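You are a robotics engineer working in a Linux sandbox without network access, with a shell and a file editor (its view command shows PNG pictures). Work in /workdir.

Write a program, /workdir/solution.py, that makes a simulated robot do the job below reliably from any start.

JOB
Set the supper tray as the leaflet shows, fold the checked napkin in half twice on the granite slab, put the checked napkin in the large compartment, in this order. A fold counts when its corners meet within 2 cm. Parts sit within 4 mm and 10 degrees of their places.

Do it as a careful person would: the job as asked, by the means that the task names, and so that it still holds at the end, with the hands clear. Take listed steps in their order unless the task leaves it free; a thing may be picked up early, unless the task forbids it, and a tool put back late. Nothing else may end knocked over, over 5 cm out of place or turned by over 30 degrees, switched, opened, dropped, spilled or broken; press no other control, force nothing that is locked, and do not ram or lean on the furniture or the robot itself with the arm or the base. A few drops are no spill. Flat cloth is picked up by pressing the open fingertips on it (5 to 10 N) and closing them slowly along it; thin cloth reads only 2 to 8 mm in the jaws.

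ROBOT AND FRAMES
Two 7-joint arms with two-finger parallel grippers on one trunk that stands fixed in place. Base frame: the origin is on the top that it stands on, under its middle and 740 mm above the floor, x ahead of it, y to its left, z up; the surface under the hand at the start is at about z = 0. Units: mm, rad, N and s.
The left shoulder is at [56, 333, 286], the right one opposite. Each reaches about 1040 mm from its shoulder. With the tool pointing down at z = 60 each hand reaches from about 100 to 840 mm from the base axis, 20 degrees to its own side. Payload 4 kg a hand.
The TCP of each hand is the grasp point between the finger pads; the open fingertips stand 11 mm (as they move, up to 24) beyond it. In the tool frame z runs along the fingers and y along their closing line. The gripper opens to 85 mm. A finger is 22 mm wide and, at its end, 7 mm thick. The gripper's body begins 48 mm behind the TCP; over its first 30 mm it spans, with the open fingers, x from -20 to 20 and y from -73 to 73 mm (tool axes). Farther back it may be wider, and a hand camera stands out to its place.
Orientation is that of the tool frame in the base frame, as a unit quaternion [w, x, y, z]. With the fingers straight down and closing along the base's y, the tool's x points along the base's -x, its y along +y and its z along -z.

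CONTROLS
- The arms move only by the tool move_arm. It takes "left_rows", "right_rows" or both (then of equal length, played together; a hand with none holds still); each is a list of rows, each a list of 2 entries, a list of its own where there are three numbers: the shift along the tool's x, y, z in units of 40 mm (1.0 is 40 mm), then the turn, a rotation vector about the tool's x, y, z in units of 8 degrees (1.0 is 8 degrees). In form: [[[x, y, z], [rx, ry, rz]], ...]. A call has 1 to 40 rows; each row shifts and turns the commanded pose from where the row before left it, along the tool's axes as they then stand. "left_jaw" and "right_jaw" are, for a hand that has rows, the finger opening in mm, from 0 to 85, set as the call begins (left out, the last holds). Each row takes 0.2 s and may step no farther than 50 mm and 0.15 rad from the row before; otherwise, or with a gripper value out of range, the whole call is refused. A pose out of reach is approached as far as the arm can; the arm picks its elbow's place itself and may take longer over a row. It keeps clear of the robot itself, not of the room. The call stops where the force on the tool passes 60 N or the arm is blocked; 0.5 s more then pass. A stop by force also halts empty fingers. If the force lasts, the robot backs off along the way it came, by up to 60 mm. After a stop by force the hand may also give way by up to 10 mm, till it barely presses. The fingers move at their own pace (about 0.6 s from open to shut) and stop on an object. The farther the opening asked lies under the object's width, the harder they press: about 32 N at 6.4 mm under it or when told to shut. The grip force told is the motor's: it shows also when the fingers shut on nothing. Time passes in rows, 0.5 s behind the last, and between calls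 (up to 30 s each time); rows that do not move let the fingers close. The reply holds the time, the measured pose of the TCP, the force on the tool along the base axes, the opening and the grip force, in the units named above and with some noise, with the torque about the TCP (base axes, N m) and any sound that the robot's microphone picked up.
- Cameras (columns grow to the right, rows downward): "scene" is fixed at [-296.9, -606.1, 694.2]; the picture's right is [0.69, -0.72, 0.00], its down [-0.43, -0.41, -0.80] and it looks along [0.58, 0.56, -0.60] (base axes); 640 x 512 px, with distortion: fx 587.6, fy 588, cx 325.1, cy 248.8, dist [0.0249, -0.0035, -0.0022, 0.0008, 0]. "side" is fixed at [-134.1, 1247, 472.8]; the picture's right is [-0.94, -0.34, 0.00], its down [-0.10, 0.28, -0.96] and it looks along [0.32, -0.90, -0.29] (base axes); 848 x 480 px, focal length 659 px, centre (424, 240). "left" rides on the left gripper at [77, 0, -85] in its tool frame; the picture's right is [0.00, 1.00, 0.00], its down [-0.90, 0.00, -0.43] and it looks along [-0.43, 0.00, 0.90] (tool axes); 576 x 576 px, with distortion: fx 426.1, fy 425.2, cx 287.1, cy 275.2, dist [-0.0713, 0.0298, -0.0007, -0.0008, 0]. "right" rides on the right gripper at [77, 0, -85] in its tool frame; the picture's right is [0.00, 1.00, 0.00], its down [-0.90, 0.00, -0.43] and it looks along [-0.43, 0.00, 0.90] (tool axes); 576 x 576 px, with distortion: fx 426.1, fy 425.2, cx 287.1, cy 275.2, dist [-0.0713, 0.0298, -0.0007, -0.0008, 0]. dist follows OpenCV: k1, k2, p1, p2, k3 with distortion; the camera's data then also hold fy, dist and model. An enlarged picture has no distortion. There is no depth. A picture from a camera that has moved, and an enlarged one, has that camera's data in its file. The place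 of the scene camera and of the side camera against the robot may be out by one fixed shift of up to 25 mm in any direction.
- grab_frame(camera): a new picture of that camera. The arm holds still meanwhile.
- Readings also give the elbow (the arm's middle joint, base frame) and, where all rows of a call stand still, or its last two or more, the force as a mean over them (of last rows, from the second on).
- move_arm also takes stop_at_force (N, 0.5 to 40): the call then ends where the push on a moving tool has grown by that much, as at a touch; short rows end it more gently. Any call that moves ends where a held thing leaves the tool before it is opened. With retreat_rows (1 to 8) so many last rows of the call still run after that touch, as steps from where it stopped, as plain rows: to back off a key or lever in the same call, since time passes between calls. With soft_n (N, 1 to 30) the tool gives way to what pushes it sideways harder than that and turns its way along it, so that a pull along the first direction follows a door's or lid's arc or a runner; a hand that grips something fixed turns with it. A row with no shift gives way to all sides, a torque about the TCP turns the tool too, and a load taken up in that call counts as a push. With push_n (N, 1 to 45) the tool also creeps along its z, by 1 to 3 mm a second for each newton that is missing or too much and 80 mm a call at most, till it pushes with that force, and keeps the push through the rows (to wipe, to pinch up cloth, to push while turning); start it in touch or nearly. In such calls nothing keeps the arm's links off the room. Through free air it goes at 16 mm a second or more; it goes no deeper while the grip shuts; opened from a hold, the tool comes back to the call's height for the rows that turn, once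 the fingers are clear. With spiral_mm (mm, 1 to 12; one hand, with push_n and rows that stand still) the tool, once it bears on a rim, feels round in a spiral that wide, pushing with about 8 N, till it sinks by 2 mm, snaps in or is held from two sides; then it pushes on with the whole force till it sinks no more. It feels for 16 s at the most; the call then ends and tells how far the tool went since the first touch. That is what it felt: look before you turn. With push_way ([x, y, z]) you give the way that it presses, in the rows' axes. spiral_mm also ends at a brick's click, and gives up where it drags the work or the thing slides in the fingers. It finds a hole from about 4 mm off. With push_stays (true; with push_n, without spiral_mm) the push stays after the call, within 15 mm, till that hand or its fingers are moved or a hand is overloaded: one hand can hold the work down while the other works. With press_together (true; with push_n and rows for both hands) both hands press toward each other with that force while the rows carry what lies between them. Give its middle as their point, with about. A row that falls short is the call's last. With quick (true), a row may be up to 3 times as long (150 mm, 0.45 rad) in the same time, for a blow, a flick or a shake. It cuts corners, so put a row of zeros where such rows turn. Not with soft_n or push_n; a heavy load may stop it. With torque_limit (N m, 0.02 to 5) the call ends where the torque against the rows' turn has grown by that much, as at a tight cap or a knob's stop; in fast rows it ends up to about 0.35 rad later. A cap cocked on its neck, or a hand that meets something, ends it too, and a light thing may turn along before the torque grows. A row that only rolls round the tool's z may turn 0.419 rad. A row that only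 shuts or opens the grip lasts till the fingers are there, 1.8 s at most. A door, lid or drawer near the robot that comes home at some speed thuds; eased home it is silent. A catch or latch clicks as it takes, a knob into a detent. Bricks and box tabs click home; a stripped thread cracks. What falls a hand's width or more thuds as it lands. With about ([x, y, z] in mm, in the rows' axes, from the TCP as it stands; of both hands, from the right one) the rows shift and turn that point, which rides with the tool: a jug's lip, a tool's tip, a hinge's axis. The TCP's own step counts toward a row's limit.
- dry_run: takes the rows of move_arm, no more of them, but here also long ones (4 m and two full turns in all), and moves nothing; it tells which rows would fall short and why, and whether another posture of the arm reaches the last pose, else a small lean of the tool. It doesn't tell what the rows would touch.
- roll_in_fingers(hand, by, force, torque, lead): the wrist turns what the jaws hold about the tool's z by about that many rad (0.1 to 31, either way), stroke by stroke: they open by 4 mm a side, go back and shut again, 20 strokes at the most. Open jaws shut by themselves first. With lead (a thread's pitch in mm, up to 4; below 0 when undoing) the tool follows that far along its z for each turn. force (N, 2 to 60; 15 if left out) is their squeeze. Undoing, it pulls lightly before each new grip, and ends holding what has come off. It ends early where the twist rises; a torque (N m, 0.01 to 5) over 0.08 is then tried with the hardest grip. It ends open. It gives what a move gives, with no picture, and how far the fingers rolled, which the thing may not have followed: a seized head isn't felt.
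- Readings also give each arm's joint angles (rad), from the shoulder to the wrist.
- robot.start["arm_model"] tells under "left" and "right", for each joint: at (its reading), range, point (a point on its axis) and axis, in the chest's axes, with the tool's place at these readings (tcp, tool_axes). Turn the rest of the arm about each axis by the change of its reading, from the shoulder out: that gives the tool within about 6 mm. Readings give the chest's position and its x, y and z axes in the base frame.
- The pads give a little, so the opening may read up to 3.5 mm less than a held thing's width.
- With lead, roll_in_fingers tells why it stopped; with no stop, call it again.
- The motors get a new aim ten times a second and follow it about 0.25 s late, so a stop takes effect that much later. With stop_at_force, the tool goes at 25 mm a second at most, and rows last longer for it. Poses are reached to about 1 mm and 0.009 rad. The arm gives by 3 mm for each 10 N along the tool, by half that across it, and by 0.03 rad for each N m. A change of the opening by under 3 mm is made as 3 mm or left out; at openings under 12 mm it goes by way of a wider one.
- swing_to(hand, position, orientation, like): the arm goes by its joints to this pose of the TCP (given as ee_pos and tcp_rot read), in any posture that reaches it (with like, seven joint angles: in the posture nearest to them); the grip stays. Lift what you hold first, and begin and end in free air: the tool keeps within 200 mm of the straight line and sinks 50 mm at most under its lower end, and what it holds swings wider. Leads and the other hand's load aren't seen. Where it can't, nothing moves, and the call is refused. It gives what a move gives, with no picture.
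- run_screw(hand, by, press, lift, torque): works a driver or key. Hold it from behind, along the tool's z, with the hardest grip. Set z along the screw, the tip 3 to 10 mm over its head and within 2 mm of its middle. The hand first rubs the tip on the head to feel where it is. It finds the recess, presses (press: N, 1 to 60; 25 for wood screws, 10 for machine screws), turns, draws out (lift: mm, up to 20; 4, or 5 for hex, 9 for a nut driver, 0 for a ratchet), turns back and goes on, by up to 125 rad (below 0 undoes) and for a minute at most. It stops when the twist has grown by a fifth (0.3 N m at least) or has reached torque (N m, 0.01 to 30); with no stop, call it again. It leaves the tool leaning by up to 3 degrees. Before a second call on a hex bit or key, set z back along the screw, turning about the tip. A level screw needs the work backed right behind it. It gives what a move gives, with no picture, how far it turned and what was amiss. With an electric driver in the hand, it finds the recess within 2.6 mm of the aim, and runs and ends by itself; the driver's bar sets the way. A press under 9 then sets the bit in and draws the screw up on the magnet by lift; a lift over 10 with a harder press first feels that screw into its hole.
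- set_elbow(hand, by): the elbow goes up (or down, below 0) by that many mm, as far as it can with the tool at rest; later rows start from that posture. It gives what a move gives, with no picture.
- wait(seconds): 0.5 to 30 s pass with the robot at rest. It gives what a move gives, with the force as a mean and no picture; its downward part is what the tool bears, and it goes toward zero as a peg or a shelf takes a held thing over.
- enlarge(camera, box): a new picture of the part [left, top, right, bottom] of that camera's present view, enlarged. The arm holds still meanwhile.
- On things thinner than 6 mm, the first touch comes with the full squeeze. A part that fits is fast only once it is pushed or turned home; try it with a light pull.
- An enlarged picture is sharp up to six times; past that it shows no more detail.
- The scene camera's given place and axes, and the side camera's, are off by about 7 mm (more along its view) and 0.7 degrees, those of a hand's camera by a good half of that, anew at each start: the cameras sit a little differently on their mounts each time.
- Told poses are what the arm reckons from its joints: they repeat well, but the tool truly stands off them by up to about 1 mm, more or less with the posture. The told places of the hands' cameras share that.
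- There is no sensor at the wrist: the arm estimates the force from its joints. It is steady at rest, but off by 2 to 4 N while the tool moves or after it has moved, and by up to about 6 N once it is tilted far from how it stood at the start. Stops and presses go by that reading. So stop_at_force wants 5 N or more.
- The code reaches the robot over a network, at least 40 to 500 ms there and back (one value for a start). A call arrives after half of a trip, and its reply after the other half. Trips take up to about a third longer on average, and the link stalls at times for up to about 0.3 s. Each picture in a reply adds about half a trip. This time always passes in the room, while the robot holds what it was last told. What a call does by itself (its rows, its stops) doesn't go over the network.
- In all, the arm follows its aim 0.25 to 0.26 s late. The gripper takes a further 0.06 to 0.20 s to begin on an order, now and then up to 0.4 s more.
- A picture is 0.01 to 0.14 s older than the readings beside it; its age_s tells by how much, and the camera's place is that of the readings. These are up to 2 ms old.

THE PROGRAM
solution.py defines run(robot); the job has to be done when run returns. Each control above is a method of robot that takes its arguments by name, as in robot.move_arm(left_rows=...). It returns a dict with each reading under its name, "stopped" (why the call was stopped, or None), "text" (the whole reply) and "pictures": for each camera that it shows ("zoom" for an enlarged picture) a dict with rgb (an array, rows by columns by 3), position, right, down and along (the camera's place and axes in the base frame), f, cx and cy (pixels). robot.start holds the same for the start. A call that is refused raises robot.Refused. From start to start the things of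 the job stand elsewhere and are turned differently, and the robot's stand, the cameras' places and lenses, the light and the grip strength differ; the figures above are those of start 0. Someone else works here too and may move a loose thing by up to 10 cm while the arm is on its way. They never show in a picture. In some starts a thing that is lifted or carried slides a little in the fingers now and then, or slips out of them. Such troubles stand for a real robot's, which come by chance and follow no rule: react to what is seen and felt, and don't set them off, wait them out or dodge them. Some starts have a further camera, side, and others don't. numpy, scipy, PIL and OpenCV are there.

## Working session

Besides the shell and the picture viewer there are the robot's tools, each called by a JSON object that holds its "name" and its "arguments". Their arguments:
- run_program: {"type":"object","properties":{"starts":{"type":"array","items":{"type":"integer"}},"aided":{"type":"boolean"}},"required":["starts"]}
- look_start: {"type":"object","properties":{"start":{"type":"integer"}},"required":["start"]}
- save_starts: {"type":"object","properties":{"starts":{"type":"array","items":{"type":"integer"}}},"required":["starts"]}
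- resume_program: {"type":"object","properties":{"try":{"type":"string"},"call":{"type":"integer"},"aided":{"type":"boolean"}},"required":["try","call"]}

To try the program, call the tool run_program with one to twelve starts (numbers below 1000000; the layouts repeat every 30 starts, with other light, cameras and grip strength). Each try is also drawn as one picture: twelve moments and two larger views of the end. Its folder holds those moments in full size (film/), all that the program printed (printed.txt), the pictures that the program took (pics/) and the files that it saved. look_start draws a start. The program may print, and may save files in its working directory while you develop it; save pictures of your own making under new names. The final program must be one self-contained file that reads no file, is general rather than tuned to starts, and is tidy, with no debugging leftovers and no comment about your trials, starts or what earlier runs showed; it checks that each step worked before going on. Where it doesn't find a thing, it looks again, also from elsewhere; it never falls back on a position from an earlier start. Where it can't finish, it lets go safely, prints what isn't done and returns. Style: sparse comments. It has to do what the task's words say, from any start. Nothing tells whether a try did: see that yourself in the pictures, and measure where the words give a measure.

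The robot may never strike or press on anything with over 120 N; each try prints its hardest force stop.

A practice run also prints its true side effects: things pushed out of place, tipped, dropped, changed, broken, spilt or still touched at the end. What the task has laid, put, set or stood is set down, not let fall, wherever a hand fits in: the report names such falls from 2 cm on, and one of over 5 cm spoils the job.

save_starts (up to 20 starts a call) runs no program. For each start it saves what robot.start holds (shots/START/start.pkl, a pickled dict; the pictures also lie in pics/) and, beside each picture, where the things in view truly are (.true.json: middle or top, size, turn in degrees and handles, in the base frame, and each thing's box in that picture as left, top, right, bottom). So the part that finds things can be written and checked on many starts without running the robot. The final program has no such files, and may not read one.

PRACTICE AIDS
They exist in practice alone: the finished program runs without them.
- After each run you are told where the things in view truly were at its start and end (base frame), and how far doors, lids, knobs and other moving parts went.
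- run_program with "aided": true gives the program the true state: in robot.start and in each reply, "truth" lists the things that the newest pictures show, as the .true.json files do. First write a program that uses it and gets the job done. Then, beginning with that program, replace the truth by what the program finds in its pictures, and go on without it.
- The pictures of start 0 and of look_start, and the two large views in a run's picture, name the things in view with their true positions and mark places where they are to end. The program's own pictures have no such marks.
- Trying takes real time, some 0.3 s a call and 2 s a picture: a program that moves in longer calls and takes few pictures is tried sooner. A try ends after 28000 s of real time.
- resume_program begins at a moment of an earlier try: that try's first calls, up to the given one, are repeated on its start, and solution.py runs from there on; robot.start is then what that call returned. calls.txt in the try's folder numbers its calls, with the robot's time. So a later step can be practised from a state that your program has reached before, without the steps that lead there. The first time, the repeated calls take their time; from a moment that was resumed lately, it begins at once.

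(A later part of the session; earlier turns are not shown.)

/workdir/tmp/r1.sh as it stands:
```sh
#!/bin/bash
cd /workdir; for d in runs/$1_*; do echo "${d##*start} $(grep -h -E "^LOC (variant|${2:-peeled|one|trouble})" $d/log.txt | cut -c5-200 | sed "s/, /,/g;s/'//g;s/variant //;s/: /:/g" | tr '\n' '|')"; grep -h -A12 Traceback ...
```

{"name": "run_program", "arguments": {"starts": [11880,11881,11883,11903,11912,11916,11914,11917,11949,11945,11953,11951], "aided": true}}

```text
start 11880: the program ran to its end; ended at 43 s after 17 calls; force stops 0; side effects: none; picture: runs/048_start11880/film.png
truly, at the start (base frame, mm): soup cup middle [277.0, 378.0, 34.0], turned -109.0 degrees; soup cup cover middle [344.0, 318.0, 17.0], turned -93.0 degrees; salt pot middle [447.0, 454.0, 27.0], turned 125.0 degrees; pepper pot middle [530.0, 531.0, 27.0], turned -140.0 degrees; relish dish middle [460.0, 334.0, 16.0], turned -91.0 degrees; beech soup spoon middle [193.0, 418.0, 7.0], turned -59.0 degrees; checked napkin middle [371.0, -241.0, 8.0], its own corners [[209.0, -69.0, 9.0], [202.0, -392.0, 9.0], [525.0, -406.0, 9.0], [532.0, -82.0, 9.0]], 100% lying open; granite slab top [371.0, -240.0, 8.0], turned -91.0 degrees; large compartment top [301.0, 161.0, 6.0], turned -91.0 degrees; leaflet middle [646.0, 176.0, 133.0], turned -91.0 degrees; supper tray middle [357.0, 130.0, 9.0], turned -91.0 degrees; empanada middle [422.0, 624.0, 23.0], turned -88.0 degrees
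truly, at the end (base frame, mm): soup cup middle [277.0, 378.0, 34.0], turned -109.0 degrees; soup cup cover middle [344.0, 318.0, 17.0], turned -93.0 degrees; salt pot middle [447.0, 454.0, 27.0], turned 125.0 degrees; pepper pot middle [530.0, 531.0, 27.0], turned -140.0 degrees; relish dish middle [460.0, 334.0, 16.0], turned -91.0 degrees; beech soup spoon middle [193.0, 418.0, 7.0], turned -59.0 degrees; checked napkin middle [370.0, -288.0, 8.0], its own corners [[208.0, -117.0, 9.0], [201.0, -440.0, 8.0], [524.0, -452.0, 7.0], [529.0, -129.0, 9.0]], 100% lying open; granite slab top [371.0, -240.0, 8.0], turned -91.0 degrees; large compartment top [301.0, 161.0, 6.0], turned -91.0 degrees
truly, parts that move: white pizza box left front ear turns from 90 (shut) to 0 (open) degrees: -0 at the start, -0 to -0 on the way, -0 at the end

start 11881: the program ran to its end; ended at 168 s after 79 calls; force stops 0; side effects: none; picture: runs/048_start11881/film.png
truly, at the start (base frame, mm): soup cup middle [119.0, -215.0, 34.0], turned -61.0 degrees; soup cup cover middle [304.0, -238.0, 17.0], turned -103.0 degrees; salt pot middle [503.0, -54.0, 27.0], turned 155.0 degrees; pepper pot middle [505.0, -152.0, 27.0], turned -71.0 degrees; relish dish middle [434.0, -202.0, 16.0], turned -82.0 degrees; beech soup spoon middle [233.0, -122.0, 7.0], turned -121.0 degrees; checked napkin middle [371.0, -806.0, 8.0], its own corners [[209.0, -634.0, 9.0], [202.0, -958.0, 9.0], [525.0, -972.0, 9.0], [532.0, -648.0, 9.0]], 100% lying open; granite slab top [371.0, -806.0, 8.0], turned -91.0 degrees; large compartment top [301.0, -404.0, 6.0], turned -91.0 degrees; empanada middle [340.0, 60.0, 23.0], turned -97.0 degrees; empanada middle [422.0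, 59.0, 23.0], turned -88.0 degrees; walnut board middle [340.0, 60.0, 6.0], turned -91.0 degrees; empanada middle [258.0, 61.0, 23.0], turned -86.0 degrees; white pizza box inner wall middle [352.0, 198.0, 2.0], turned to 0.0 degrees (shut 90.0, open 0.0); white pizza box wall top middle [352.0, 225.0, 2.0], turned to -0.0 degrees (shut 90.0, open 0.0); supper tray middle [357.0, -435.0, 9.0], turned -91.0 degrees
truly, at the end (base frame, mm): soup cup middle [119.0, -215.0, 34.0], turned -61.0 degrees; soup cup cover middle [304.0, -238.0, 17.0], turned -103.0 degrees; salt pot middle [503.0, -54.0, 27.0], turned 155.0 degrees; pepper pot middle [505.0, -152.0, 27.0], turned -71.0 degrees; relish dish middle [434.0, -202.0, 16.0], turned -82.0 degrees; beech soup spoon middle [233.0, -122.0, 7.0], turned -121.0 degrees; checked napkin middle [294.0, -390.0, 10.0], its own corners [[218.0, -474.0, 7.0], [221.0, -469.0, 8.0], [213.0, -458.0, 8.0], [239.0, -476.0, 7.0]], 27% lying open; granite slab top [371.0, -806.0, 8.0], turned -91.0 degrees; large compartment top [301.0, -404.0, 6.0], turned -91.0 degrees; supper tray middle [357.0, -435.0, 9.0], turned -91.0 degrees; leaflet middle [646.0, -390.0, 133.0], turned -91.0 degrees
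truly, parts that move: white pizza box inner wall turns from 90 (shut) to 0 (open) degrees: 0 at the start, 0 to 0 on the way, 0 at the end; white pizza box wall top turns from 90 (shut) to 0 (open) degrees: -0 at the start, -0 to -0 on the way, -0 at the end

start 11883: the program ran to its end; ended at 196 s after 88 calls; force stops 0; side effects: none; picture: runs/048_start11883/film.png
truly, at the start (base frame, mm): soup cup middle [98.0, -72.0, 34.0], turned -141.0 degrees; soup cup cover middle [260.0, -11.0, 17.0], turned -125.0 degrees; salt pot middle [429.0, 120.0, 27.0], turned 133.0 degrees; pepper pot middle [475.0, 150.0, 27.0], turned -144.0 degrees; relish dish middle [401.0, -43.0, 16.0], turned -117.0 degrees; beech soup spoon middle [228.0, 78.0, 7.0], turned -80.0 degrees; checked napkin middle [371.0, -594.0, 8.0], its own corners [[209.0, -422.0, 9.0], [202.0, -746.0, 9.0], [525.0, -759.0, 9.0], [532.0, -436.0, 9.0]], 100% lying open; granite slab top [371.0, -593.0, 8.0], turned -91.0 degrees; large compartment top [301.0, -192.0, 6.0], turned -91.0 degrees; supper tray middle [357.0, -223.0, 9.0], turned -91.0 degrees; leaflet middle [646.0, -178.0, 133.0], turned -91.0 degrees; empanada middle [422.0, 271.0, 23.0], turned -88.0 degrees; empanada middle [340.0, 272.0, 23.0], turned -97.0 degrees; walnut board middle [340.0, 272.0, 6.0], turned -91.0 degrees; empanada middle [258.0, 273.0, 23.0], turned -86.0 degrees
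truly, at the end (base frame, mm): soup cup middle [98.0, -72.0, 34.0], turned -141.0 degrees; soup cup cover middle [260.0, -11.0, 17.0], turned -125.0 degrees; salt pot middle [429.0, 120.0, 27.0], turned 133.0 degrees; pepper pot middle [475.0, 150.0, 27.0], turned -144.0 degrees; relish dish middle [401.0, -43.0, 16.0], turned -117.0 degrees; beech soup spoon middle [228.0, 78.0, 7.0], turned -80.0 degrees; checked napkin middle [294.0, -187.0, 11.0], its own corners [[216.0, -268.0, 7.0], [225.0, -263.0, 9.0], [220.0, -263.0, 9.0], [226.0, -265.0, 7.0]], 27% lying open; granite slab top [371.0, -593.0, 8.0], turned -91.0 degrees; large compartment top [301.0, -192.0, 6.0], turned -91.0 degrees; supper tray middle [357.0, -223.0, 9.0], turned -91.0 degrees; leaflet middle [646.0, -178.0, 133.0], turned -91.0 degrees; white pizza box left back ear middle [241.0, 707.0, 2.0], turned to 0.0 degrees (shut 90.0, open 0.0)
truly, parts that move: white pizza box left back ear turns from 90 (shut) to 0 (open) degrees: 0 at the start, 0 to 0 on the way, 0 at the end

start 11903: the program ran to its end; ended at 50 s after 19 calls; force stops 0; side effects: none; picture: runs/048_start11903/film.png
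truly, at the start (base frame, mm): soup cup middle [100.0, 68.0, 34.0], turned -82.0 degrees; soup cup cover middle [263.0, 34.0, 17.0], turned -61.0 degrees; salt pot middle [514.0, 137.0, 27.0], turned 87.0 degrees; pepper pot middle [450.0, 173.0, 27.0], turned 61.0 degrees; relish dish middle [419.0, 83.0, 16.0], turned -73.0 degrees; beech soup spoon middle [273.0, 144.0, 7.0], turned -67.0 degrees; checked napkin middle [371.0, -524.0, 8.0], its own corners [[209.0, -352.0, 9.0], [202.0, -675.0, 9.0], [525.0, -689.0, 9.0], [532.0, -365.0, 9.0]], 100% lying open; granite slab top [371.0, -523.0, 8.0], turned -91.0 degrees; large compartment top [301.0, -122.0, 6.0], turned -91.0 degrees; supper tray middle [357.0, -152.0, 9.0], turned -91.0 degrees; leaflet middle [646.0, -107.0, 133.0], turned -91.0 degrees
truly, at the end (base frame, mm): soup cup middle [100.0, 68.0, 34.0], turned -82.0 degrees; soup cup cover middle [263.0, 34.0, 17.0], turned -61.0 degrees; salt pot middle [514.0, 137.0, 27.0], turned 87.0 degrees; pepper pot middle [450.0, 173.0, 27.0], turned 61.0 degrees; relish dish middle [419.0, 83.0, 16.0], turned -73.0 degrees; beech soup spoon middle [273.0, 144.0, 7.0], turned -67.0 degrees; checked napkin middle [369.0, -570.0, 8.0], its own corners [[207.0, -399.0, 9.0], [200.0, -722.0, 8.0], [523.0, -734.0, 7.0], [528.0, -411.0, 9.0]], 100% lying open; granite slab top [371.0, -523.0, 8.0], turned -91.0 degrees; large compartment top [301.0, -122.0, 6.0], turned -91.0 degrees
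truly, parts that move: white pizza box left side turns from 90 (shut) to 0 (open) degrees: 0 at the start, 0 to 0 on the way, 0 at the end

start 11912: the program ran to its end; ended at 218 s after 82 calls; force stops 0; side effects: none; picture: runs/048_start11912/film.png
truly, at the start (base frame, mm): soup cup middle [270.0, 428.0, 34.0], turned -118.0 degrees; soup cup cover middle [388.0, 401.0, 17.0], turned -88.0 degrees; salt pot middle [488.0, 572.0, 27.0], turned 119.0 degrees; pepper pot middle [584.0, 579.0, 27.0], turned -162.0 degrees; relish dish middle [500.0, 486.0, 16.0], turned -52.0 degrees; beech soup spoon middle [170.0, 454.0, 7.0], turned -52.0 degrees; checked napkin middle [371.0, -170.0, 8.0], its own corners [[209.0, 2.0, 9.0], [202.0, -322.0, 9.0], [525.0, -335.0, 9.0], [532.0, -12.0, 9.0]], 100% lying open; granite slab top [371.0, -169.0, 8.0], turned -91.0 degrees; large compartment top [301.0, 232.0, 6.0], turned -91.0 degrees; empanada middle [422.0, 695.0, 23.0], turned -88.0 degrees; supper tray middle [357.0, 201.0, 9.0], turned -91.0 degrees; empanada middle [340.0, 696.0, 23.0], turned -97.0 degrees; walnut board middle [340.0, 696.0, 6.0], turned -91.0 degrees; empanada middle [258.0, 698.0, 23.0], turned -86.0 degrees; leaflet middle [646.0, 247.0, 133.0], turned -91.0 degrees
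truly, at the end (base frame, mm): soup cup middle [270.0, 428.0, 34.0], turned -118.0 degrees; soup cup cover middle [388.0, 401.0, 17.0], turned -88.0 degrees; salt pot middle [488.0, 572.0, 27.0], turned 119.0 degrees; pepper pot middle [584.0, 579.0, 27.0], turned -162.0 degrees; relish dish middle [500.0, 486.0, 16.0], turned -52.0 degrees; beech soup spoon middle [170.0, 454.0, 7.0], turned -52.0 degrees; checked napkin middle [316.0, 243.0, 9.0], its own corners [[393.0, 159.0, 9.0], [387.0, 160.0, 9.0], [386.0, 163.0, 8.0], [384.0, 169.0, 7.0]], 28% lying open; granite slab top [371.0, -169.0, 8.0], turned -91.0 degrees; large compartment top [301.0, 232.0, 6.0], turned -91.0 degrees; supper tray middle [357.0, 201.0, 9.0], turned -91.0 degrees; leaflet middle [646.0, 247.0, 133.0], turned -91.0 degrees; empanada middle [258.0, 698.0, 23.0], turned -86.0 degrees

start 11916: the program ran to its end; ended at 253 s after 97 calls; force stops 0; side effects: none; picture: runs/048_start11916/film.png
truly, at the start (base frame, mm): soup cup middle [106.0, -219.0, 34.0], turned -32.0 degrees; soup cup cover middle [248.0, -190.0, 17.0], turned -114.0 degrees; salt pot middle [501.0, -48.0, 27.0], turned 130.0 degrees; pepper pot middle [455.0, -117.0, 27.0], turned -36.0 degrees; relish dish middle [396.0, -270.0, 16.0], turned -95.0 degrees; beech soup spoon middle [216.0, -116.0, 7.0], turned -87.0 degrees; checked napkin middle [371.0, -806.0, 8.0], its own corners [[209.0, -634.0, 9.0], [202.0, -958.0, 9.0], [525.0, -972.0, 9.0], [532.0, -648.0, 9.0]], 100% lying open; granite slab top [371.0, -806.0, 8.0], turned -91.0 degrees; large compartment top [301.0, -404.0, 6.0], turned -91.0 degrees; supper tray middle [357.0, -435.0, 9.0], turned -91.0 degrees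; empanada middle [422.0, 59.0, 23.0], turned -88.0 degrees; leaflet middle [646.0, -390.0, 133.0], turned -91.0 degrees; empanada middle [340.0, 60.0, 23.0], turned -97.0 degrees; walnut board middle [340.0, 60.0, 6.0], turned -91.0 degrees; empanada middle [258.0, 61.0, 23.0], turned -86.0 degrees; white pizza box right front ear middle [468.0, 249.0, 2.0], turned to -0.0 degrees (shut 90.0, open 0.0)
truly, at the end (base frame, mm): soup cup middle [106.0, -219.0, 34.0], turned -32.0 degrees; soup cup cover middle [248.0, -190.0, 17.0], turned -114.0 degrees; salt pot middle [501.0, -48.0, 27.0], turned 130.0 degrees; pepper pot middle [455.0, -117.0, 27.0], turned -36.0 degrees; relish dish middle [396.0, -270.0, 16.0], turned -95.0 degrees; beech soup spoon middle [216.0, -116.0, 7.0], turned -87.0 degrees; checked napkin middle [299.0, -405.0, 12.0], its own corners [[218.0, -480.0, 7.0], [219.0, -475.0, 8.0], [219.0, -476.0, 9.0], [229.0, -474.0, 7.0]], 26% lying open; granite slab top [371.0, -806.0, 8.0], turned -91.0 degrees; large compartment top [301.0, -404.0, 6.0], turned -91.0 degrees; supper tray middle [357.0, -435.0, 9.0], turned -91.0 degrees; leaflet middle [646.0, -390.0, 133.0], turned -91.0 degrees
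truly, parts that move: white pizza box right front ear turns from 90 (shut) to 0 (open) degrees: -0 at the start, -0 to -0 on the way, -0 at the end; white pizza box left lid wing turns from 90 (shut) to 0 (open) degrees: 0 at the start, 0 to 0 on the way, 0 at the end; white pizza box lid turns from 90 (shut) to 0 (open) degrees: 0 at the start, 0 to 0 on the way, 0 at the end; white pizza box right lid wing turns from 90 (shut) to 0 (open) degrees: 0 at the start, 0 to 0 on the way, 0 at the end; white pizza box left back ear turns from 90 (shut) to 0 (open) degrees: 0 at the start, 0 to 0 on the way, 0 at the end; white pizza box right back ear turns from 90 (shut) to 0 (open) degrees: 0 at the start, 0 to 0 on the way, 0 at the end

start 11914: the program ran to its end; ended at 204 s after 81 calls; force stops 0; side effects: none; picture: runs/048_start11914/film.png
truly, at the start (base frame, mm): soup cup middle [143.0, 6.0, 34.0], turned -72.0 degrees; soup cup cover middle [373.0, -22.0, 17.0], turned -105.0 degrees; salt pot middle [442.0, 121.0, 27.0], turned -176.0 degrees; pepper pot middle [480.0, 65.0, 27.0], turned 71.0 degrees; relish dish middle [505.0, 169.0, 16.0], turned 58.0 degrees; beech soup spoon middle [283.0, 100.0, 7.0], turned -77.0 degrees; checked napkin middle [371.0, -594.0, 8.0], its own corners [[209.0, -422.0, 9.0], [202.0, -746.0, 9.0], [525.0, -759.0, 9.0], [532.0, -436.0, 9.0]], 100% lying open; granite slab top [371.0, -593.0, 8.0], turned -91.0 degrees; large compartment top [301.0, -192.0, 6.0], turned -91.0 degrees; supper tray middle [357.0, -223.0, 9.0], turned -91.0 degrees; leaflet middle [646.0, -178.0, 133.0], turned -91.0 degrees; empanada middle [422.0, 271.0, 23.0], turned -88.0 degrees; empanada middle [340.0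, 272.0, 23.0], turned -97.0 degrees
truly, at the end (base frame, mm): soup cup middle [143.0, 6.0, 34.0], turned -72.0 degrees; soup cup cover middle [373.0, -22.0, 17.0], turned -105.0 degrees; salt pot middle [442.0, 121.0, 27.0], turned -176.0 degrees; pepper pot middle [480.0, 65.0, 27.0], turned 71.0 degrees; relish dish middle [505.0, 169.0, 16.0], turned 58.0 degrees; beech soup spoon middle [283.0, 100.0, 7.0], turned -77.0 degrees; checked napkin middle [297.0, -189.0, 11.0], its own corners [[216.0, -266.0, 7.0], [223.0, -265.0, 8.0], [220.0, -263.0, 9.0], [228.0, -265.0, 7.0]], 27% lying open; granite slab top [371.0, -593.0, 8.0], turned -91.0 degrees; large compartment top [301.0, -192.0, 6.0], turned -91.0 degrees; supper tray middle [357.0, -223.0, 9.0], turned -91.0 degrees; leaflet middle [646.0, -178.0, 133.0], turned -91.0 degrees

start 11917: the program ran to its end; ended at 222 s after 96 calls; force stops 0; side effects: none; picture: runs/048_start11917/film.png
truly, at the start (base frame, mm): soup cup middle [195.0, 393.0, 34.0], turned -91.0 degrees; soup cup cover middle [359.0, 448.0, 17.0], turned -61.0 degrees; salt pot middle [471.0, 526.0, 27.0], turned -104.0 degrees; pepper pot middle [545.0, 609.0, 27.0], turned -119.0 degrees; relish dish middle [511.0, 457.0, 16.0], turned -95.0 degrees; beech soup spoon middle [264.0, 553.0, 7.0], turned -97.0 degrees; checked napkin middle [407.0, -135.0, 8.0], its own corners [[244.0, 37.0, 9.0], [237.0, -286.0, 9.0], [560.0, -300.0, 9.0], [567.0, 24.0, 9.0]], 100% lying open; granite slab top [406.0, -134.0, 8.0], turned -91.0 degrees; large compartment top [336.0, 267.0, 6.0], turned -91.0 degrees; supper tray middle [392.0, 236.0, 9.0], turned -91.0 degrees; empanada middle [375.0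, 732.0, 23.0], turned -97.0 degrees; empanada middle [457.0, 730.0, 23.0], turned -88.0 degrees; empanada middle [293.0, 733.0, 23.0], turned -86.0 degrees; walnut board middle [375.0, 732.0, 6.0], turned -91.0 degrees; leaflet middle [682.0, 282.0, 133.0], turned -91.0 degrees
truly, at the end (base frame, mm): soup cup middle [195.0, 393.0, 34.0], turned -91.0 degrees; soup cup cover middle [359.0, 448.0, 17.0], turned -61.0 degrees; salt pot middle [471.0, 526.0, 27.0], turned -104.0 degrees; pepper pot middle [545.0, 609.0, 27.0], turned -119.0 degrees; relish dish middle [511.0, 457.0, 16.0], turned -95.0 degrees; beech soup spoon middle [264.0, 553.0, 7.0], turned -97.0 degrees; checked napkin middle [342.0, 276.0, 9.0], its own corners [[424.0, 199.0, 8.0], [419.0, 199.0, 8.0], [418.0, 201.0, 7.0], [418.0, 206.0, 7.0]], 27% lying open; granite slab top [406.0, -134.0, 8.0], turned -91.0 degrees; large compartment top [336.0, 267.0, 6.0], turned -91.0 degrees; supper tray middle [392.0, 236.0, 9.0], turned -91.0 degrees; leaflet middle [682.0, 282.0, 133.0], turned -91.0 degrees

start 11949: the program ran to its end; ended at 210 s after 86 calls; force stops 0; side effects: none; picture: runs/048_start11949/film.png
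truly, at the start (base frame, mm): soup cup middle [107.0, -208.0, 34.0], turned 19.0 degrees; soup cup cover middle [346.0, -248.0, 17.0], turned -91.0 degrees; salt pot middle [568.0, -109.0, 27.0], turned 78.0 degrees; pepper pot middle [482.0, -127.0, 27.0], turned -70.0 degrees; relish dish middle [422.0, -176.0, 16.0], turned -74.0 degrees; beech soup spoon middle [200.0, -110.0, 7.0], turned 21.0 degrees; checked napkin middle [371.0, -806.0, 8.0], its own corners [[209.0, -634.0, 9.0], [202.0, -958.0, 9.0], [525.0, -972.0, 9.0], [532.0, -648.0, 9.0]], 100% lying open; granite slab top [371.0, -806.0, 8.0], turned -91.0 degrees; large compartment top [301.0, -404.0, 6.0], turned -91.0 degrees; empanada middle [422.0, 59.0, 23.0], turned -88.0 degrees; empanada middle [340.0, 60.0, 23.0], turned -97.0 degrees; walnut board middle [340.0, 60.0, 6.0], turned -91.0 degrees; leaflet middle [650.0, -391.0, 133.0], turned -91.0 degrees; empanada middle [258.0, 61.0, 23.0], turned -86.0 degrees; supper tray middle [357.0, -435.0, 9.0], turned -91.0 degrees; white pizza box inner wall middle [352.0, 198.0, 2.0], turned to 0.0 degrees (shut 90.0, open 0.0)
truly, at the end (base frame, mm): soup cup middle [107.0, -208.0, 34.0], turned 19.0 degrees; soup cup cover middle [346.0, -248.0, 17.0], turned -91.0 degrees; salt pot middle [568.0, -109.0, 27.0], turned 78.0 degrees; pepper pot middle [482.0, -127.0, 27.0], turned -70.0 degrees; relish dish middle [422.0, -176.0, 16.0], turned -74.0 degrees; beech soup spoon middle [200.0, -110.0, 7.0], turned 21.0 degrees; checked napkin middle [296.0, -389.0, 10.0], its own corners [[214.0, -317.0, 7.0], [217.0, -315.0, 7.0], [222.0, -316.0, 9.0], [215.0, -333.0, 7.0]], 26% lying open; granite slab top [371.0, -806.0, 8.0], turned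 -91.0 degrees; large compartment top [301.0, -404.0, 6.0], turned -91.0 degrees; supper tray middle [357.0, -435.0, 9.0], turned -91.0 degrees; leaflet middle [650.0, -391.0, 133.0], turned -91.0 degrees
truly, parts that move: white pizza box inner wall turns from 90 (shut) to 0 (open) degrees: 0 at the start, 0 to 0 on the way, 0 at the end; white pizza box left lid wing turns from 90 (shut) to 0 (open) degrees: 0 at the start, 0 to 0 on the way, 0 at the end; white pizza box lid flap turns from 90 (shut) to 0 (open) degrees: 0 at the start, 0 to 0 on the way, 0 at the end; white pizza box lid turns from 90 (shut) to 0 (open) degrees: 0 at the start, 0 to 0 on the way, 0 at the end; white pizza box right lid wing turns from 90 (shut) to 0 (open) degrees: 0 at the start, 0 to 0 on the way, 0 at the end; white pizza box left back ear turns from 90 (shut) to 0 (open) degrees: 0 at the start, 0 to 0 on the way, 0 at the end

start 11945: the program ran to its end; ended at 175 s after 81 calls; force stops 0; side effects: none; picture: runs/048_start11945/film.png
truly, at the start (base frame, mm): soup cup middle [110.0, -59.0, 34.0], turned 23.0 degrees; soup cup cover middle [252.0, 16.0, 17.0], turned -70.0 degrees; salt pot middle [445.0, 111.0, 27.0], turned 111.0 degrees; pepper pot middle [484.0, 57.0, 27.0], turned -123.0 degrees; relish dish middle [511.0, 169.0, 16.0], turned 139.0 degrees; beech soup spoon middle [249.0, 84.0, 7.0], turned -122.0 degrees; checked napkin middle [371.0, -594.0, 8.0], its own corners [[209.0, -422.0, 9.0], [202.0, -746.0, 9.0], [525.0, -759.0, 9.0], [532.0, -436.0, 9.0]], 100% lying open; granite slab top [371.0, -593.0, 8.0], turned -91.0 degrees; large compartment top [301.0, -192.0, 6.0], turned -91.0 degrees; supper tray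 middle [357.0, -223.0, 9.0], turned -91.0 degrees; leaflet middle [646.0, -178.0, 133.0], turned -91.0 degrees; empanada middle [422.0, 271.0, 23.0], turned -88.0 degrees; empanada middle [340.0, 272.0, 23.0], turned -97.0 degrees; walnut board middle [340.0, 272.0, 6.0], turned -91.0 degrees; empanada middle [258.0, 273.0, 23.0], turned -86.0 degrees
truly, at the end (base frame, mm): soup cup middle [110.0, -59.0, 34.0], turned 23.0 degrees; soup cup cover middle [252.0, 16.0, 17.0], turned -70.0 degrees; salt pot middle [445.0, 111.0, 27.0], turned 111.0 degrees; pepper pot middle [484.0, 57.0, 27.0], turned -123.0 degrees; relish dish middle [511.0, 169.0, 16.0], turned 139.0 degrees; beech soup spoon middle [249.0, 84.0, 7.0], turned -122.0 degrees; checked napkin middle [243.0, -575.0, 13.0], its own corners [[169.0, -491.0, 10.0], [168.0, -501.0, 10.0], [169.0, -504.0, 11.0], [170.0, -503.0, 8.0]], 27% lying open; granite slab top [371.0, -593.0, 8.0], turned -91.0 degrees; large compartment top [301.0, -192.0, 6.0], turned -91.0 degrees

start 11953: the program ran to its end; ended at 34 s after 16 calls; force stops 0; side effects: none; picture: runs/048_start11953/film.png
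truly, at the start (base frame, mm): soup cup middle [270.0, 349.0, 34.0], turned -82.0 degrees; soup cup cover middle [416.0, 380.0, 17.0], turned -92.0 degrees; salt pot middle [472.0, 497.0, 27.0], turned 49.0 degrees; pepper pot middle [510.0, 434.0, 27.0], turned -59.0 degrees; relish dish middle [536.0, 542.0, 16.0], turned -54.0 degrees; beech soup spoon middle [328.0, 483.0, 7.0], turned -88.0 degrees; checked napkin middle [407.0, -205.0, 8.0], its own corners [[244.0, -33.0, 9.0], [237.0, -357.0, 9.0], [560.0, -370.0, 9.0], [567.0, -47.0, 9.0]], 100% lying open; granite slab top [406.0, -205.0, 8.0], turned -91.0 degrees; large compartment top [336.0, 197.0, 6.0], turned -91.0 degrees; empanada middle [457.0, 660.0, 23.0], turned -88.0 degrees; supper tray middle [392.0, 166.0, 9.0], turned -91.0 degrees; empanada middle [375.0, 661.0, 23.0], turned -97.0 degrees; walnut board middle [375.0, 661.0, 6.0], turned -91.0 degrees; empanada middle [293.0, 662.0, 23.0], turned -86.0 degrees; leaflet middle [682.0, 233.0, 133.0], turned -91.0 degrees; white pizza box inner wall middle [387.0, 799.0, 2.0], turned to 0.0 degrees (shut 90.0, open 0.0)
truly, at the end (base frame, mm): soup cup middle [270.0, 349.0, 34.0], turned -82.0 degrees; soup cup cover middle [416.0, 380.0, 17.0], turned -92.0 degrees; salt pot middle [472.0, 497.0, 27.0], turned 49.0 degrees; pepper pot middle [510.0, 434.0, 27.0], turned -59.0 degrees; relish dish middle [536.0, 542.0, 16.0], turned -54.0 degrees; beech soup spoon middle [328.0, 483.0, 7.0], turned -88.0 degrees; checked napkin middle [404.0, -252.0, 8.0], its own corners [[241.0, -81.0, 9.0], [236.0, -405.0, 8.0], [559.0, -415.0, 8.0], [562.0, -91.0, 9.0]], 100% lying open; granite slab top [406.0, -205.0, 8.0], turned -91.0 degrees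; large compartment top [336.0, 197.0, 6.0], turned -91.0 degrees
truly, parts that move: white pizza box inner wall turns from 90 (shut) to 0 (open) degrees: 0 at the start, 0 to 0 on the way, 0 at the end

start 11951: the program ran to its end; ended at 39 s after 16 calls; force stops 0; side effects: none; picture: runs/048_start11951/film.png
truly, at the start (base frame, mm): soup cup middle [253.0, 339.0, 34.0], turned -119.0 degrees; soup cup cover middle [339.0, 319.0, 17.0], turned -109.0 degrees; salt pot middle [505.0, 434.0, 27.0], turned -8.0 degrees; pepper pot middle [489.0, 507.0, 27.0], turned -145.0 degrees; relish dish middle [418.0, 375.0, 16.0], turned -66.0 degrees; beech soup spoon middle [153.0, 444.0, 7.0], turned -118.0 degrees; checked napkin middle [371.0, -241.0, 8.0], its own corners [[209.0, -69.0, 9.0], [202.0, -392.0, 9.0], [525.0, -406.0, 9.0], [532.0, -82.0, 9.0]], 100% lying open; granite slab top [371.0, -240.0, 8.0], turned -91.0 degrees; large compartment top [301.0, 161.0, 6.0], turned -91.0 degrees; leaflet middle [646.0, 176.0, 133.0], turned -91.0 degrees; empanada middle [422.0, 624.0, 23.0], turned -88.0 degrees; supper tray middle [357.0, 130.0, 9.0], turned -91.0 degrees; empanada middle [340.0, 626.0, 23.0], turned -97.0 degrees; walnut board middle [340.0, 626.0, 6.0], turned -91.0 degrees; empanada middle [258.0, 627.0, 23.0], turned -86.0 degrees
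truly, at the end (base frame, mm): soup cup middle [253.0, 339.0, 34.0], turned -119.0 degrees; soup cup cover middle [339.0, 319.0, 17.0], turned -109.0 degrees; salt pot middle [505.0, 434.0, 27.0], turned -8.0 degrees; pepper pot middle [489.0, 507.0, 27.0], turned -145.0 degrees; relish dish middle [418.0, 375.0, 16.0], turned -66.0 degrees; beech soup spoon middle [153.0, 444.0, 7.0], turned -118.0 degrees; checked napkin middle [370.0, -289.0, 8.0], its own corners [[208.0, -117.0, 9.0], [200.0, -440.0, 8.0], [523.0, -453.0, 5.0], [529.0, -130.0, 9.0]], 100% lying open; granite slab top [371.0, -240.0, 8.0], turned -91.0 degrees; large compartment top [301.0, 161.0, 6.0], turned -91.0 degrees
```

```bash
cd /workdir; bash tmp/r1.sh 048 'before.|shut.|held1|one|two|turned|up|end|trouble|stopped|dbg' | sed 's/,eased:np.float64([0-9.]*)//g' | cut -c1-900; python tmp/tagm.py 048 6 300 'one'
```

```text
11880 0 {}|dbg right clear [151,151,144,143,141,133,118,132,126,116,150,177,131,87,44,2,19,46,41,32,32,43] strain [0.0,0.0,0.0,0.0,0.0,0.0,0.37,0.45,0.5,0.54,0.54,0.54,0.54,|dbg right clear [151,151,144,143,141,133,118,132,126,116,150,177,131,87,44,2,19,46,41,32,35,43] strain [0.0,0.0,0.0,0.0,0.0,0.0,0.37,0.45,0.5,0.54,0.54,0.54,0.54,|dbg right clear [151,151,144,143,141,133,118,132,126,116,150,177,131,87,44,2,19,46,42,39,38,46] strain [0.0,0.0,0.0,0.0,0.0,0.0,0.37,0.45,0.5,0.54,0.54,0.54,0.54,|dbg right clear [151,151,144,143,141,133,118,132,126,116,150,177,131,87,44,2,19,59,49,44,45,51] strain [0.0,0.0,0.0,0.0,0.0,0.0,0.37,0.45,0.5,0.54,0.54,0.54,0.54,|dbg right clear [118,118,105,103,100,70,50,58,58,68,122,177,131,87,44,2,19,46,41,32,32,43] strain [0.0,0.0,0.0,0.0,0.0,0.0,0.5,0.64,0.87,0.98,0.99,1.23,1.23,1.23,|dbg right clear [118,118,105,103,100,70,50,58,58,68,122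,177,131,87,44,2,19
11881 1 {}|before1 t11 {rim:-3.0,jut:[15,14]}|shut1 t28 {gap:1.5,eased:0.73}|held1 [-9,1] [17,-6] t35 {gap:1.5}|one [-3,-1] [17,-5] t28 {size:[317,158]}|turned [-2,3] [-9,-24] t25 {yaw:2.0}|before2 [-1,3] [-7,-24] t26 {rim:-2.8,jut:[6,5]}|shut2 [-1,4] [-7,-24] t30 {gap:2.0,eased:0.13}|two [12,7] [13,0] [18,24] sp 30 t42 {size:[154,165]}|turned [-13,-5] [-12,2] [-22,-20] sp 30 t39 {yaw:-5.6}|before3 [-14,-6] [-13,1] [-22,-22] sp 31 t36 {rim:-2.7,jut:[10,10,-3,18]}|shut3 [-12,-8] [-15,-3] [-21,-30] sp 37 t41 {gap:2.8}|up [-11,-7] [-15,-1] [-16,-25] sp 30 t211 {gap:2.8}|end [8,-11] [5,-16] [26,-18] sp 32 t33 {off:[-6,13],size:[156,175]}|
11883 3 {}|before1 t11 {rim:-2.2,jut:[17,12]}|shut1 t31 {gap:1.4,eased:0.4}|held1 [-10,5] [8,0] t33 {gap:1.4}|one [-3,3] [8,0] t27 {size:[319,158]}|turned [3,4] [0,-9] t27 {yaw:2.6}|before2 [2,4] [0,-9] t27 {rim:-2.4,jut:[7,9]}|shut2 [7,3] [0,-9] t30 {gap:2.2,eased:0.0}|two [1,3] [5,-7] [4,2] sp 11 t55 {size:[156,158]}|stopped stopped in row 2 (right hand):the held thing left the tool; the commanded pose is now the measured one|turned [-2,-4] [-3,7] [-4,-2] sp 11 t51 {yaw:-3.6}|before3 [-2,-4] [-4,7] [-4,-2] sp 11 t48 {rim:-3.0,jut:[9,11,7,11]}|shut3 [-6,-7] [-9,4] [-10,-8] sp 13 t49 {gap:3.2}|up [-7,-4] [-7,7] [-12,-4] sp 13 t216 {gap:3.2}|end [5,0] [-4,-5] [6,-2] sp 10 t42 {off:[-7,4],size:[160,171]}|
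11903 23 {}|dbg right clear [340,340,340,340,340,331,317,308,292,275,248,202,132,88,45,3,21,46,42,33,32,42] strain [0.18,0.3,0.3,0.3,0.3,0.3,0.3,0.3,0.3,0.3,0.3,0.3,0.3,0.3,|dbg right clear [340,340,340,340,340,331,317,308,292,275,248,202,132,88,45,3,21,46,42,33,35,42] strain [0.18,0.3,0.3,0.3,0.3,0.3,0.3,0.3,0.3,0.3,0.3,0.3,0.3,0.3,|dbg right clear [340,340,340,340,340,331,317,308,292,275,248,202,132,88,45,3,21,46,43,39,38,44] strain [0.18,0.3,0.3,0.3,0.3,0.3,0.3,0.3,0.3,0.3,0.3,0.3,0.3,0.3,|dbg right clear [340,340,340,340,340,331,317,308,292,275,248,202,132,88,45,3,21,59,50,44,45,50] strain [0.18,0.3,0.3,0.3,0.3,0.3,0.3,0.3,0.3,0.3,0.3,0.3,0.3,0.3,|dbg right clear [368,368,354,352,348,329,294,263,239,222,221,184,132,88,45,3,21,46,42,33,32,42] strain [0.18,0.3,0.3,0.3,0.3,0.3,0.3,0.3,0.3,0.34,0.59,1.27,1.27,1|dbg right clear [368,368,354,352,348,329,294,263,239,222,221,184,132,88,45,3,
11912 2 {a:45,phi:32}|before1 t10 {rim:-0.0,jut:[11,14]}|shut1 t34 {gap:1.6,eased:0.21}|held1 [-11,8] [0,5] t38 {gap:1.6}|one [-4,7] [0,5] t26 {size:[160,319]}|turned [6,5] [4,0] t25 {yaw:-5.5}|before2 [7,5] [4,0] t25 {rim:0.0,jut:[2,9]}|shut2 [9,5] [4,0] t31 {gap:1.9,eased:0.0}|two [-3,5] [-6,3] [-10,3] sp 10 t33 {size:[155,158]}|turned [2,-5] [6,-4] [9,-4] sp 10 t31 {yaw:0.6}|before3 [1,-5] [5,-4] [9,-4] sp 10 t31 {rim:-1.0,jut:[19,15,20,11]}|shut3 [0,-8] [2,-8] [5,-9] sp 10 t39 {gap:2.7}|up [-4,-8] [-26,-19] [-26,-20] sp 33 t216 {gap:2.7}|end [1,-6] [4,-7] [10,-9] sp 13 t28 {off:[14,9],size:[156,158]}|
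11914 4 {a:45,phi:32}|before1 t11 {rim:-1.6,jut:[14,11]}|shut1 t31 {gap:1.6,eased:0.6}|held1 [-12,5] [11,0] t32 {gap:1.6}|one [-2,4] [11,0] t27 {size:[319,157]}|turned [4,2] [0,-11] t27 {yaw:3.8}|before2 [4,2] [2,-11] t27 {rim:-1.9,jut:[4,8]}|shut2 [13,1] [2,-11] t35 {gap:2.0,eased:0.0}|two [1,3] [3,-7] [1,4] sp 11 t47 {size:[155,157]}|turned [-2,-3] [0,7] [-1,-4] sp 11 t45 {yaw:-3.2}|before3 [-2,-3] [-1,7] [-1,-4] sp 11 t40 {rim:-1.9,jut:[10,9,8,9]}|shut3 [-1,-3] [-4,5] [-9,-10] sp 16 t44 {gap:3.2}|up [-11,-2] [-13,7] [-15,-7] sp 17 t217 {gap:3.2}|end [3,-2] [-4,-3] [8,-2] sp 12 t46 {off:[-4,2],size:[157,174]}|
11916 6 {a:45,phi:32}|before1 t11 {rim:-1.4,jut:[14,12]}|shut1 t31 {gap:1.6,eased:0.79}|held1 [-11,16] [8,3] t47 {gap:1.6}|one [1,6] [8,3] t27 {size:[320,157]}|turned [5,0] [2,-8] t27 {yaw:0.8}|before2 [5,0] [3,-8] t27 {rim:-1.7,jut:[5,10]}|shut2 [8,-1] [3,-8] t29 {gap:2.1,eased:0.15}|two [1,2] [4,0] [0,8] sp 9 t53 {size:[154,160]}|stopped stopped in row 2 (right hand):the held thing left the tool; the commanded pose is now the measured one|turned [0,0] [-3,3] [0,-6] sp 9 t49 {yaw:-2.6}|before3 [-1,0] [-4,2] [-1,-6] sp 9 t48 {rim:-1.7,jut:[11,14,10,11]}|shut3 [-5,-2] [-12,-2] [-10,-13] sp 16 t51 {gap:3.7}|up [-7,2] [-30,2] [-34,-9] sp 35 t220 {gap:3.7}|end [0,1] [-1,-4] [10,2] sp 13 t47 {off:[-2,-1],size:[157,159]}|
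11917 7 {a:45,phi:32}|before1 t10 {rim:0.1,jut:[10,18]}|shut1 t34 {gap:1.5,eased:0.15}|held1 [-11,10] [-2,6] t40 {gap:1.5}|one [-3,7] [-2,6] t26 {size:[160,319]}|turned [7,4] [5,2] t25 {yaw:-4.1}|before2 [6,4] [6,2] t25 {rim:0.0,jut:[6,12]}|shut2 [10,3] [6,2] t32 {gap:2.0,eased:0.0}|two [2,5] [-1,4] [-7,2] sp 9 t32 {size:[154,157]}|turned [-3,-4] [1,-4] [7,-4] sp 10 t32 {yaw:1.2}|before3 [-2,-5] [1,-5] [7,-4] sp 9 t32 {rim:-0.8,jut:[8,5,6,-1]}|shut3 [-2,-7] [-2,-8] [3,-8] sp 9 t37 {gap:3.2}|up [-2,-6] [-3,-7] [-10,-8] sp 13 t210 {gap:2.8}|end [0,-5] [2,-6] [7,-6] sp 9 t29 {off:[6,7],size:[158,158]}|
11945 5 {a:75}|before1 t11 {rim:-1.4,jut:[17,15]}|shut1 t31 {gap:1.8,eased:0.4}|held1 [-4,6] [12,1] t35 {gap:1.8}|one [3,5] [12,1] t27 {size:[320,157]}|turned [5,-1] [2,-12] t27 {yaw:4.0}|before2 [5,-1] [3,-11] t27 {rim:-2.1,jut:[0,5]}|shut2 [3,-4] [3,-11] t31 {gap:2.1,eased:0.0}|two [1,-4] [2,-13] [-1,-1] sp 13 t49 {size:[155,156]}|turned [0,3] [2,13] [1,1] sp 13 t49 {yaw:-4.2}|dbg right clear [62,62,62,62,64,76,89,160,154,159,97,65,44] strain [0.8,0.85,0.99,1.04,1.04,1.04,1.04,1.04,1.04,1.04,1.04,1.04,1.04] [ 158. -560.   90.]|dbg right clear [128,128,128,128,128,143,128,190,88,94,79,61,44] strain [0.79,0.85,0.99,1.06,1.06,1.06,1.06,1.06,1.06,1.06,1.06,1.06,1.06] [ 158. -560.   90.]|dbg right clear [62,62,62,62,64,76,89,160,123,117,81,72,66] strain [0.8,0.85,0.99,1.04,1.04,1.04,1.04,1.04,1.04,1.04,1.04,1.04,1.04] [ 158. -560.   90.]|dbg right clear [128,128,128,128,128,143,128,190,123,
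11949 9 {a:75}|before1 t11 {rim:0.1,jut:[16,15]}|shut1 t31 {gap:1.4,eased:0.7}|held1 [-6,7] [17,-2] t40 {gap:1.4}|one [1,2] [17,-2] t28 {size:[318,157]}|turned [2,0] [-2,-17] t26 {yaw:3.0}|before2 [2,0] [-2,-17] t27 {rim:-0.8,jut:[7,9]}|shut2 [9,0] [-1,-17] t34 {gap:2.2,eased:0.21}|two [4,-1] [1,-2] [2,15] sp 17 t47 {size:[154,163]}|stopped stopped in row 2 (right hand):the held thing left the tool; the commanded pose is now the measured one|turned [-4,1] [0,2] [-3,-15] sp 17 t45 {yaw:-3.5}|before3 [-4,1] [-1,1] [-3,-16] sp 17 t42 {rim:-1.6,jut:[13,10,9,12]}|shut3 [-4,0] [-6,-1] [-6,-19] sp 20 t43 {gap:3.6}|up [-14,1] [-22,-2] [-18,-18] sp 25 t213 {gap:3.6}|end [-5,1] [-8,-1] [-7,-17] sp 18 t33 {off:[-7,14],size:[158,165]}|
11951 11 {a:75}|dbg right clear [166,166,159,158,156,148,131,139,132,130,164,189,121,79,37,-3,19,35,49,38,37,46] strain [0.0,0.0,0.0,0.0,0.0,0.0,0.18,0.43,0.52,0.52,0.52,0.52,0.52|dbg right clear [166,166,159,158,156,148,131,139,132,130,164,189,121,79,37,-3,19,35,49,38,38,46] strain [0.0,0.0,0.0,0.0,0.0,0.0,0.18,0.43,0.52,0.52,0.52,0.52,0.52|dbg right clear [166,166,159,158,156,148,131,139,132,130,164,189,121,79,37,-3,19,35,52,45,45,47] strain [0.0,0.0,0.0,0.0,0.0,0.0,0.18,0.43,0.52,0.52,0.52,0.52,0.52|dbg right clear [166,166,159,158,156,148,131,139,132,130,164,189,121,79,37,-3,19,53,59,51,49,54] strain [0.0,0.0,0.0,0.0,0.0,0.0,0.18,0.43,0.52,0.52,0.52,0.52,0.52|dbg right clear [129,129,115,113,110,82,64,69,68,83,134,189,121,79,37,-3,19,35,49,38,37,46] strain [0.0,0.0,0.0,0.0,0.0,0.0,0.26,0.63,0.88,0.98,1.0,1.0,1.0,1.0,1|dbg right clear [129,129,115,113,110,82,64,69,68,83,134,189,121,79
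11953 13 {a:75}|dbg right clear [184,184,179,177,176,165,151,151,148,160,194,190,122,80,39,-1,17,40,45,37,32,43] strain [0.0,0.0,0.0,0.0,0.0,0.0,0.1,0.34,0.34,0.34,0.34,0.34,0.34,|dbg right clear [184,184,179,177,176,165,151,151,148,160,194,190,122,80,39,-1,17,40,45,37,36,43] strain [0.0,0.0,0.0,0.0,0.0,0.0,0.1,0.34,0.34,0.34,0.34,0.34,0.34,|dbg right clear [184,184,179,177,176,165,151,151,148,160,194,190,122,80,39,-1,17,40,47,41,41,46] strain [0.0,0.0,0.0,0.0,0.0,0.0,0.1,0.34,0.34,0.34,0.34,0.34,0.34,|dbg right clear [184,184,179,177,176,165,151,151,148,160,194,190,122,80,39,-1,17,61,54,48,46,51] strain [0.0,0.0,0.0,0.0,0.0,0.0,0.1,0.34,0.34,0.34,0.34,0.34,0.34,|dbg right clear [125,125,116,114,112,93,85,85,96,122,177,188,122,80,39,-1,17,40,45,37,32,43] strain [0.0,0.0,0.0,0.0,0.0,0.0,0.18,0.53,0.74,0.79,1.0,1.0,1.0,1.0,|dbg right clear [125,125,116,114,112,93,85,85,96,122,177,188,122,8
```

```bash
cd /workdir; python tmp/tagm.py 048 6 300 'two,zoom,end' 11881 11883 11912 11914 11916 11917
```

```text
(no output)
```

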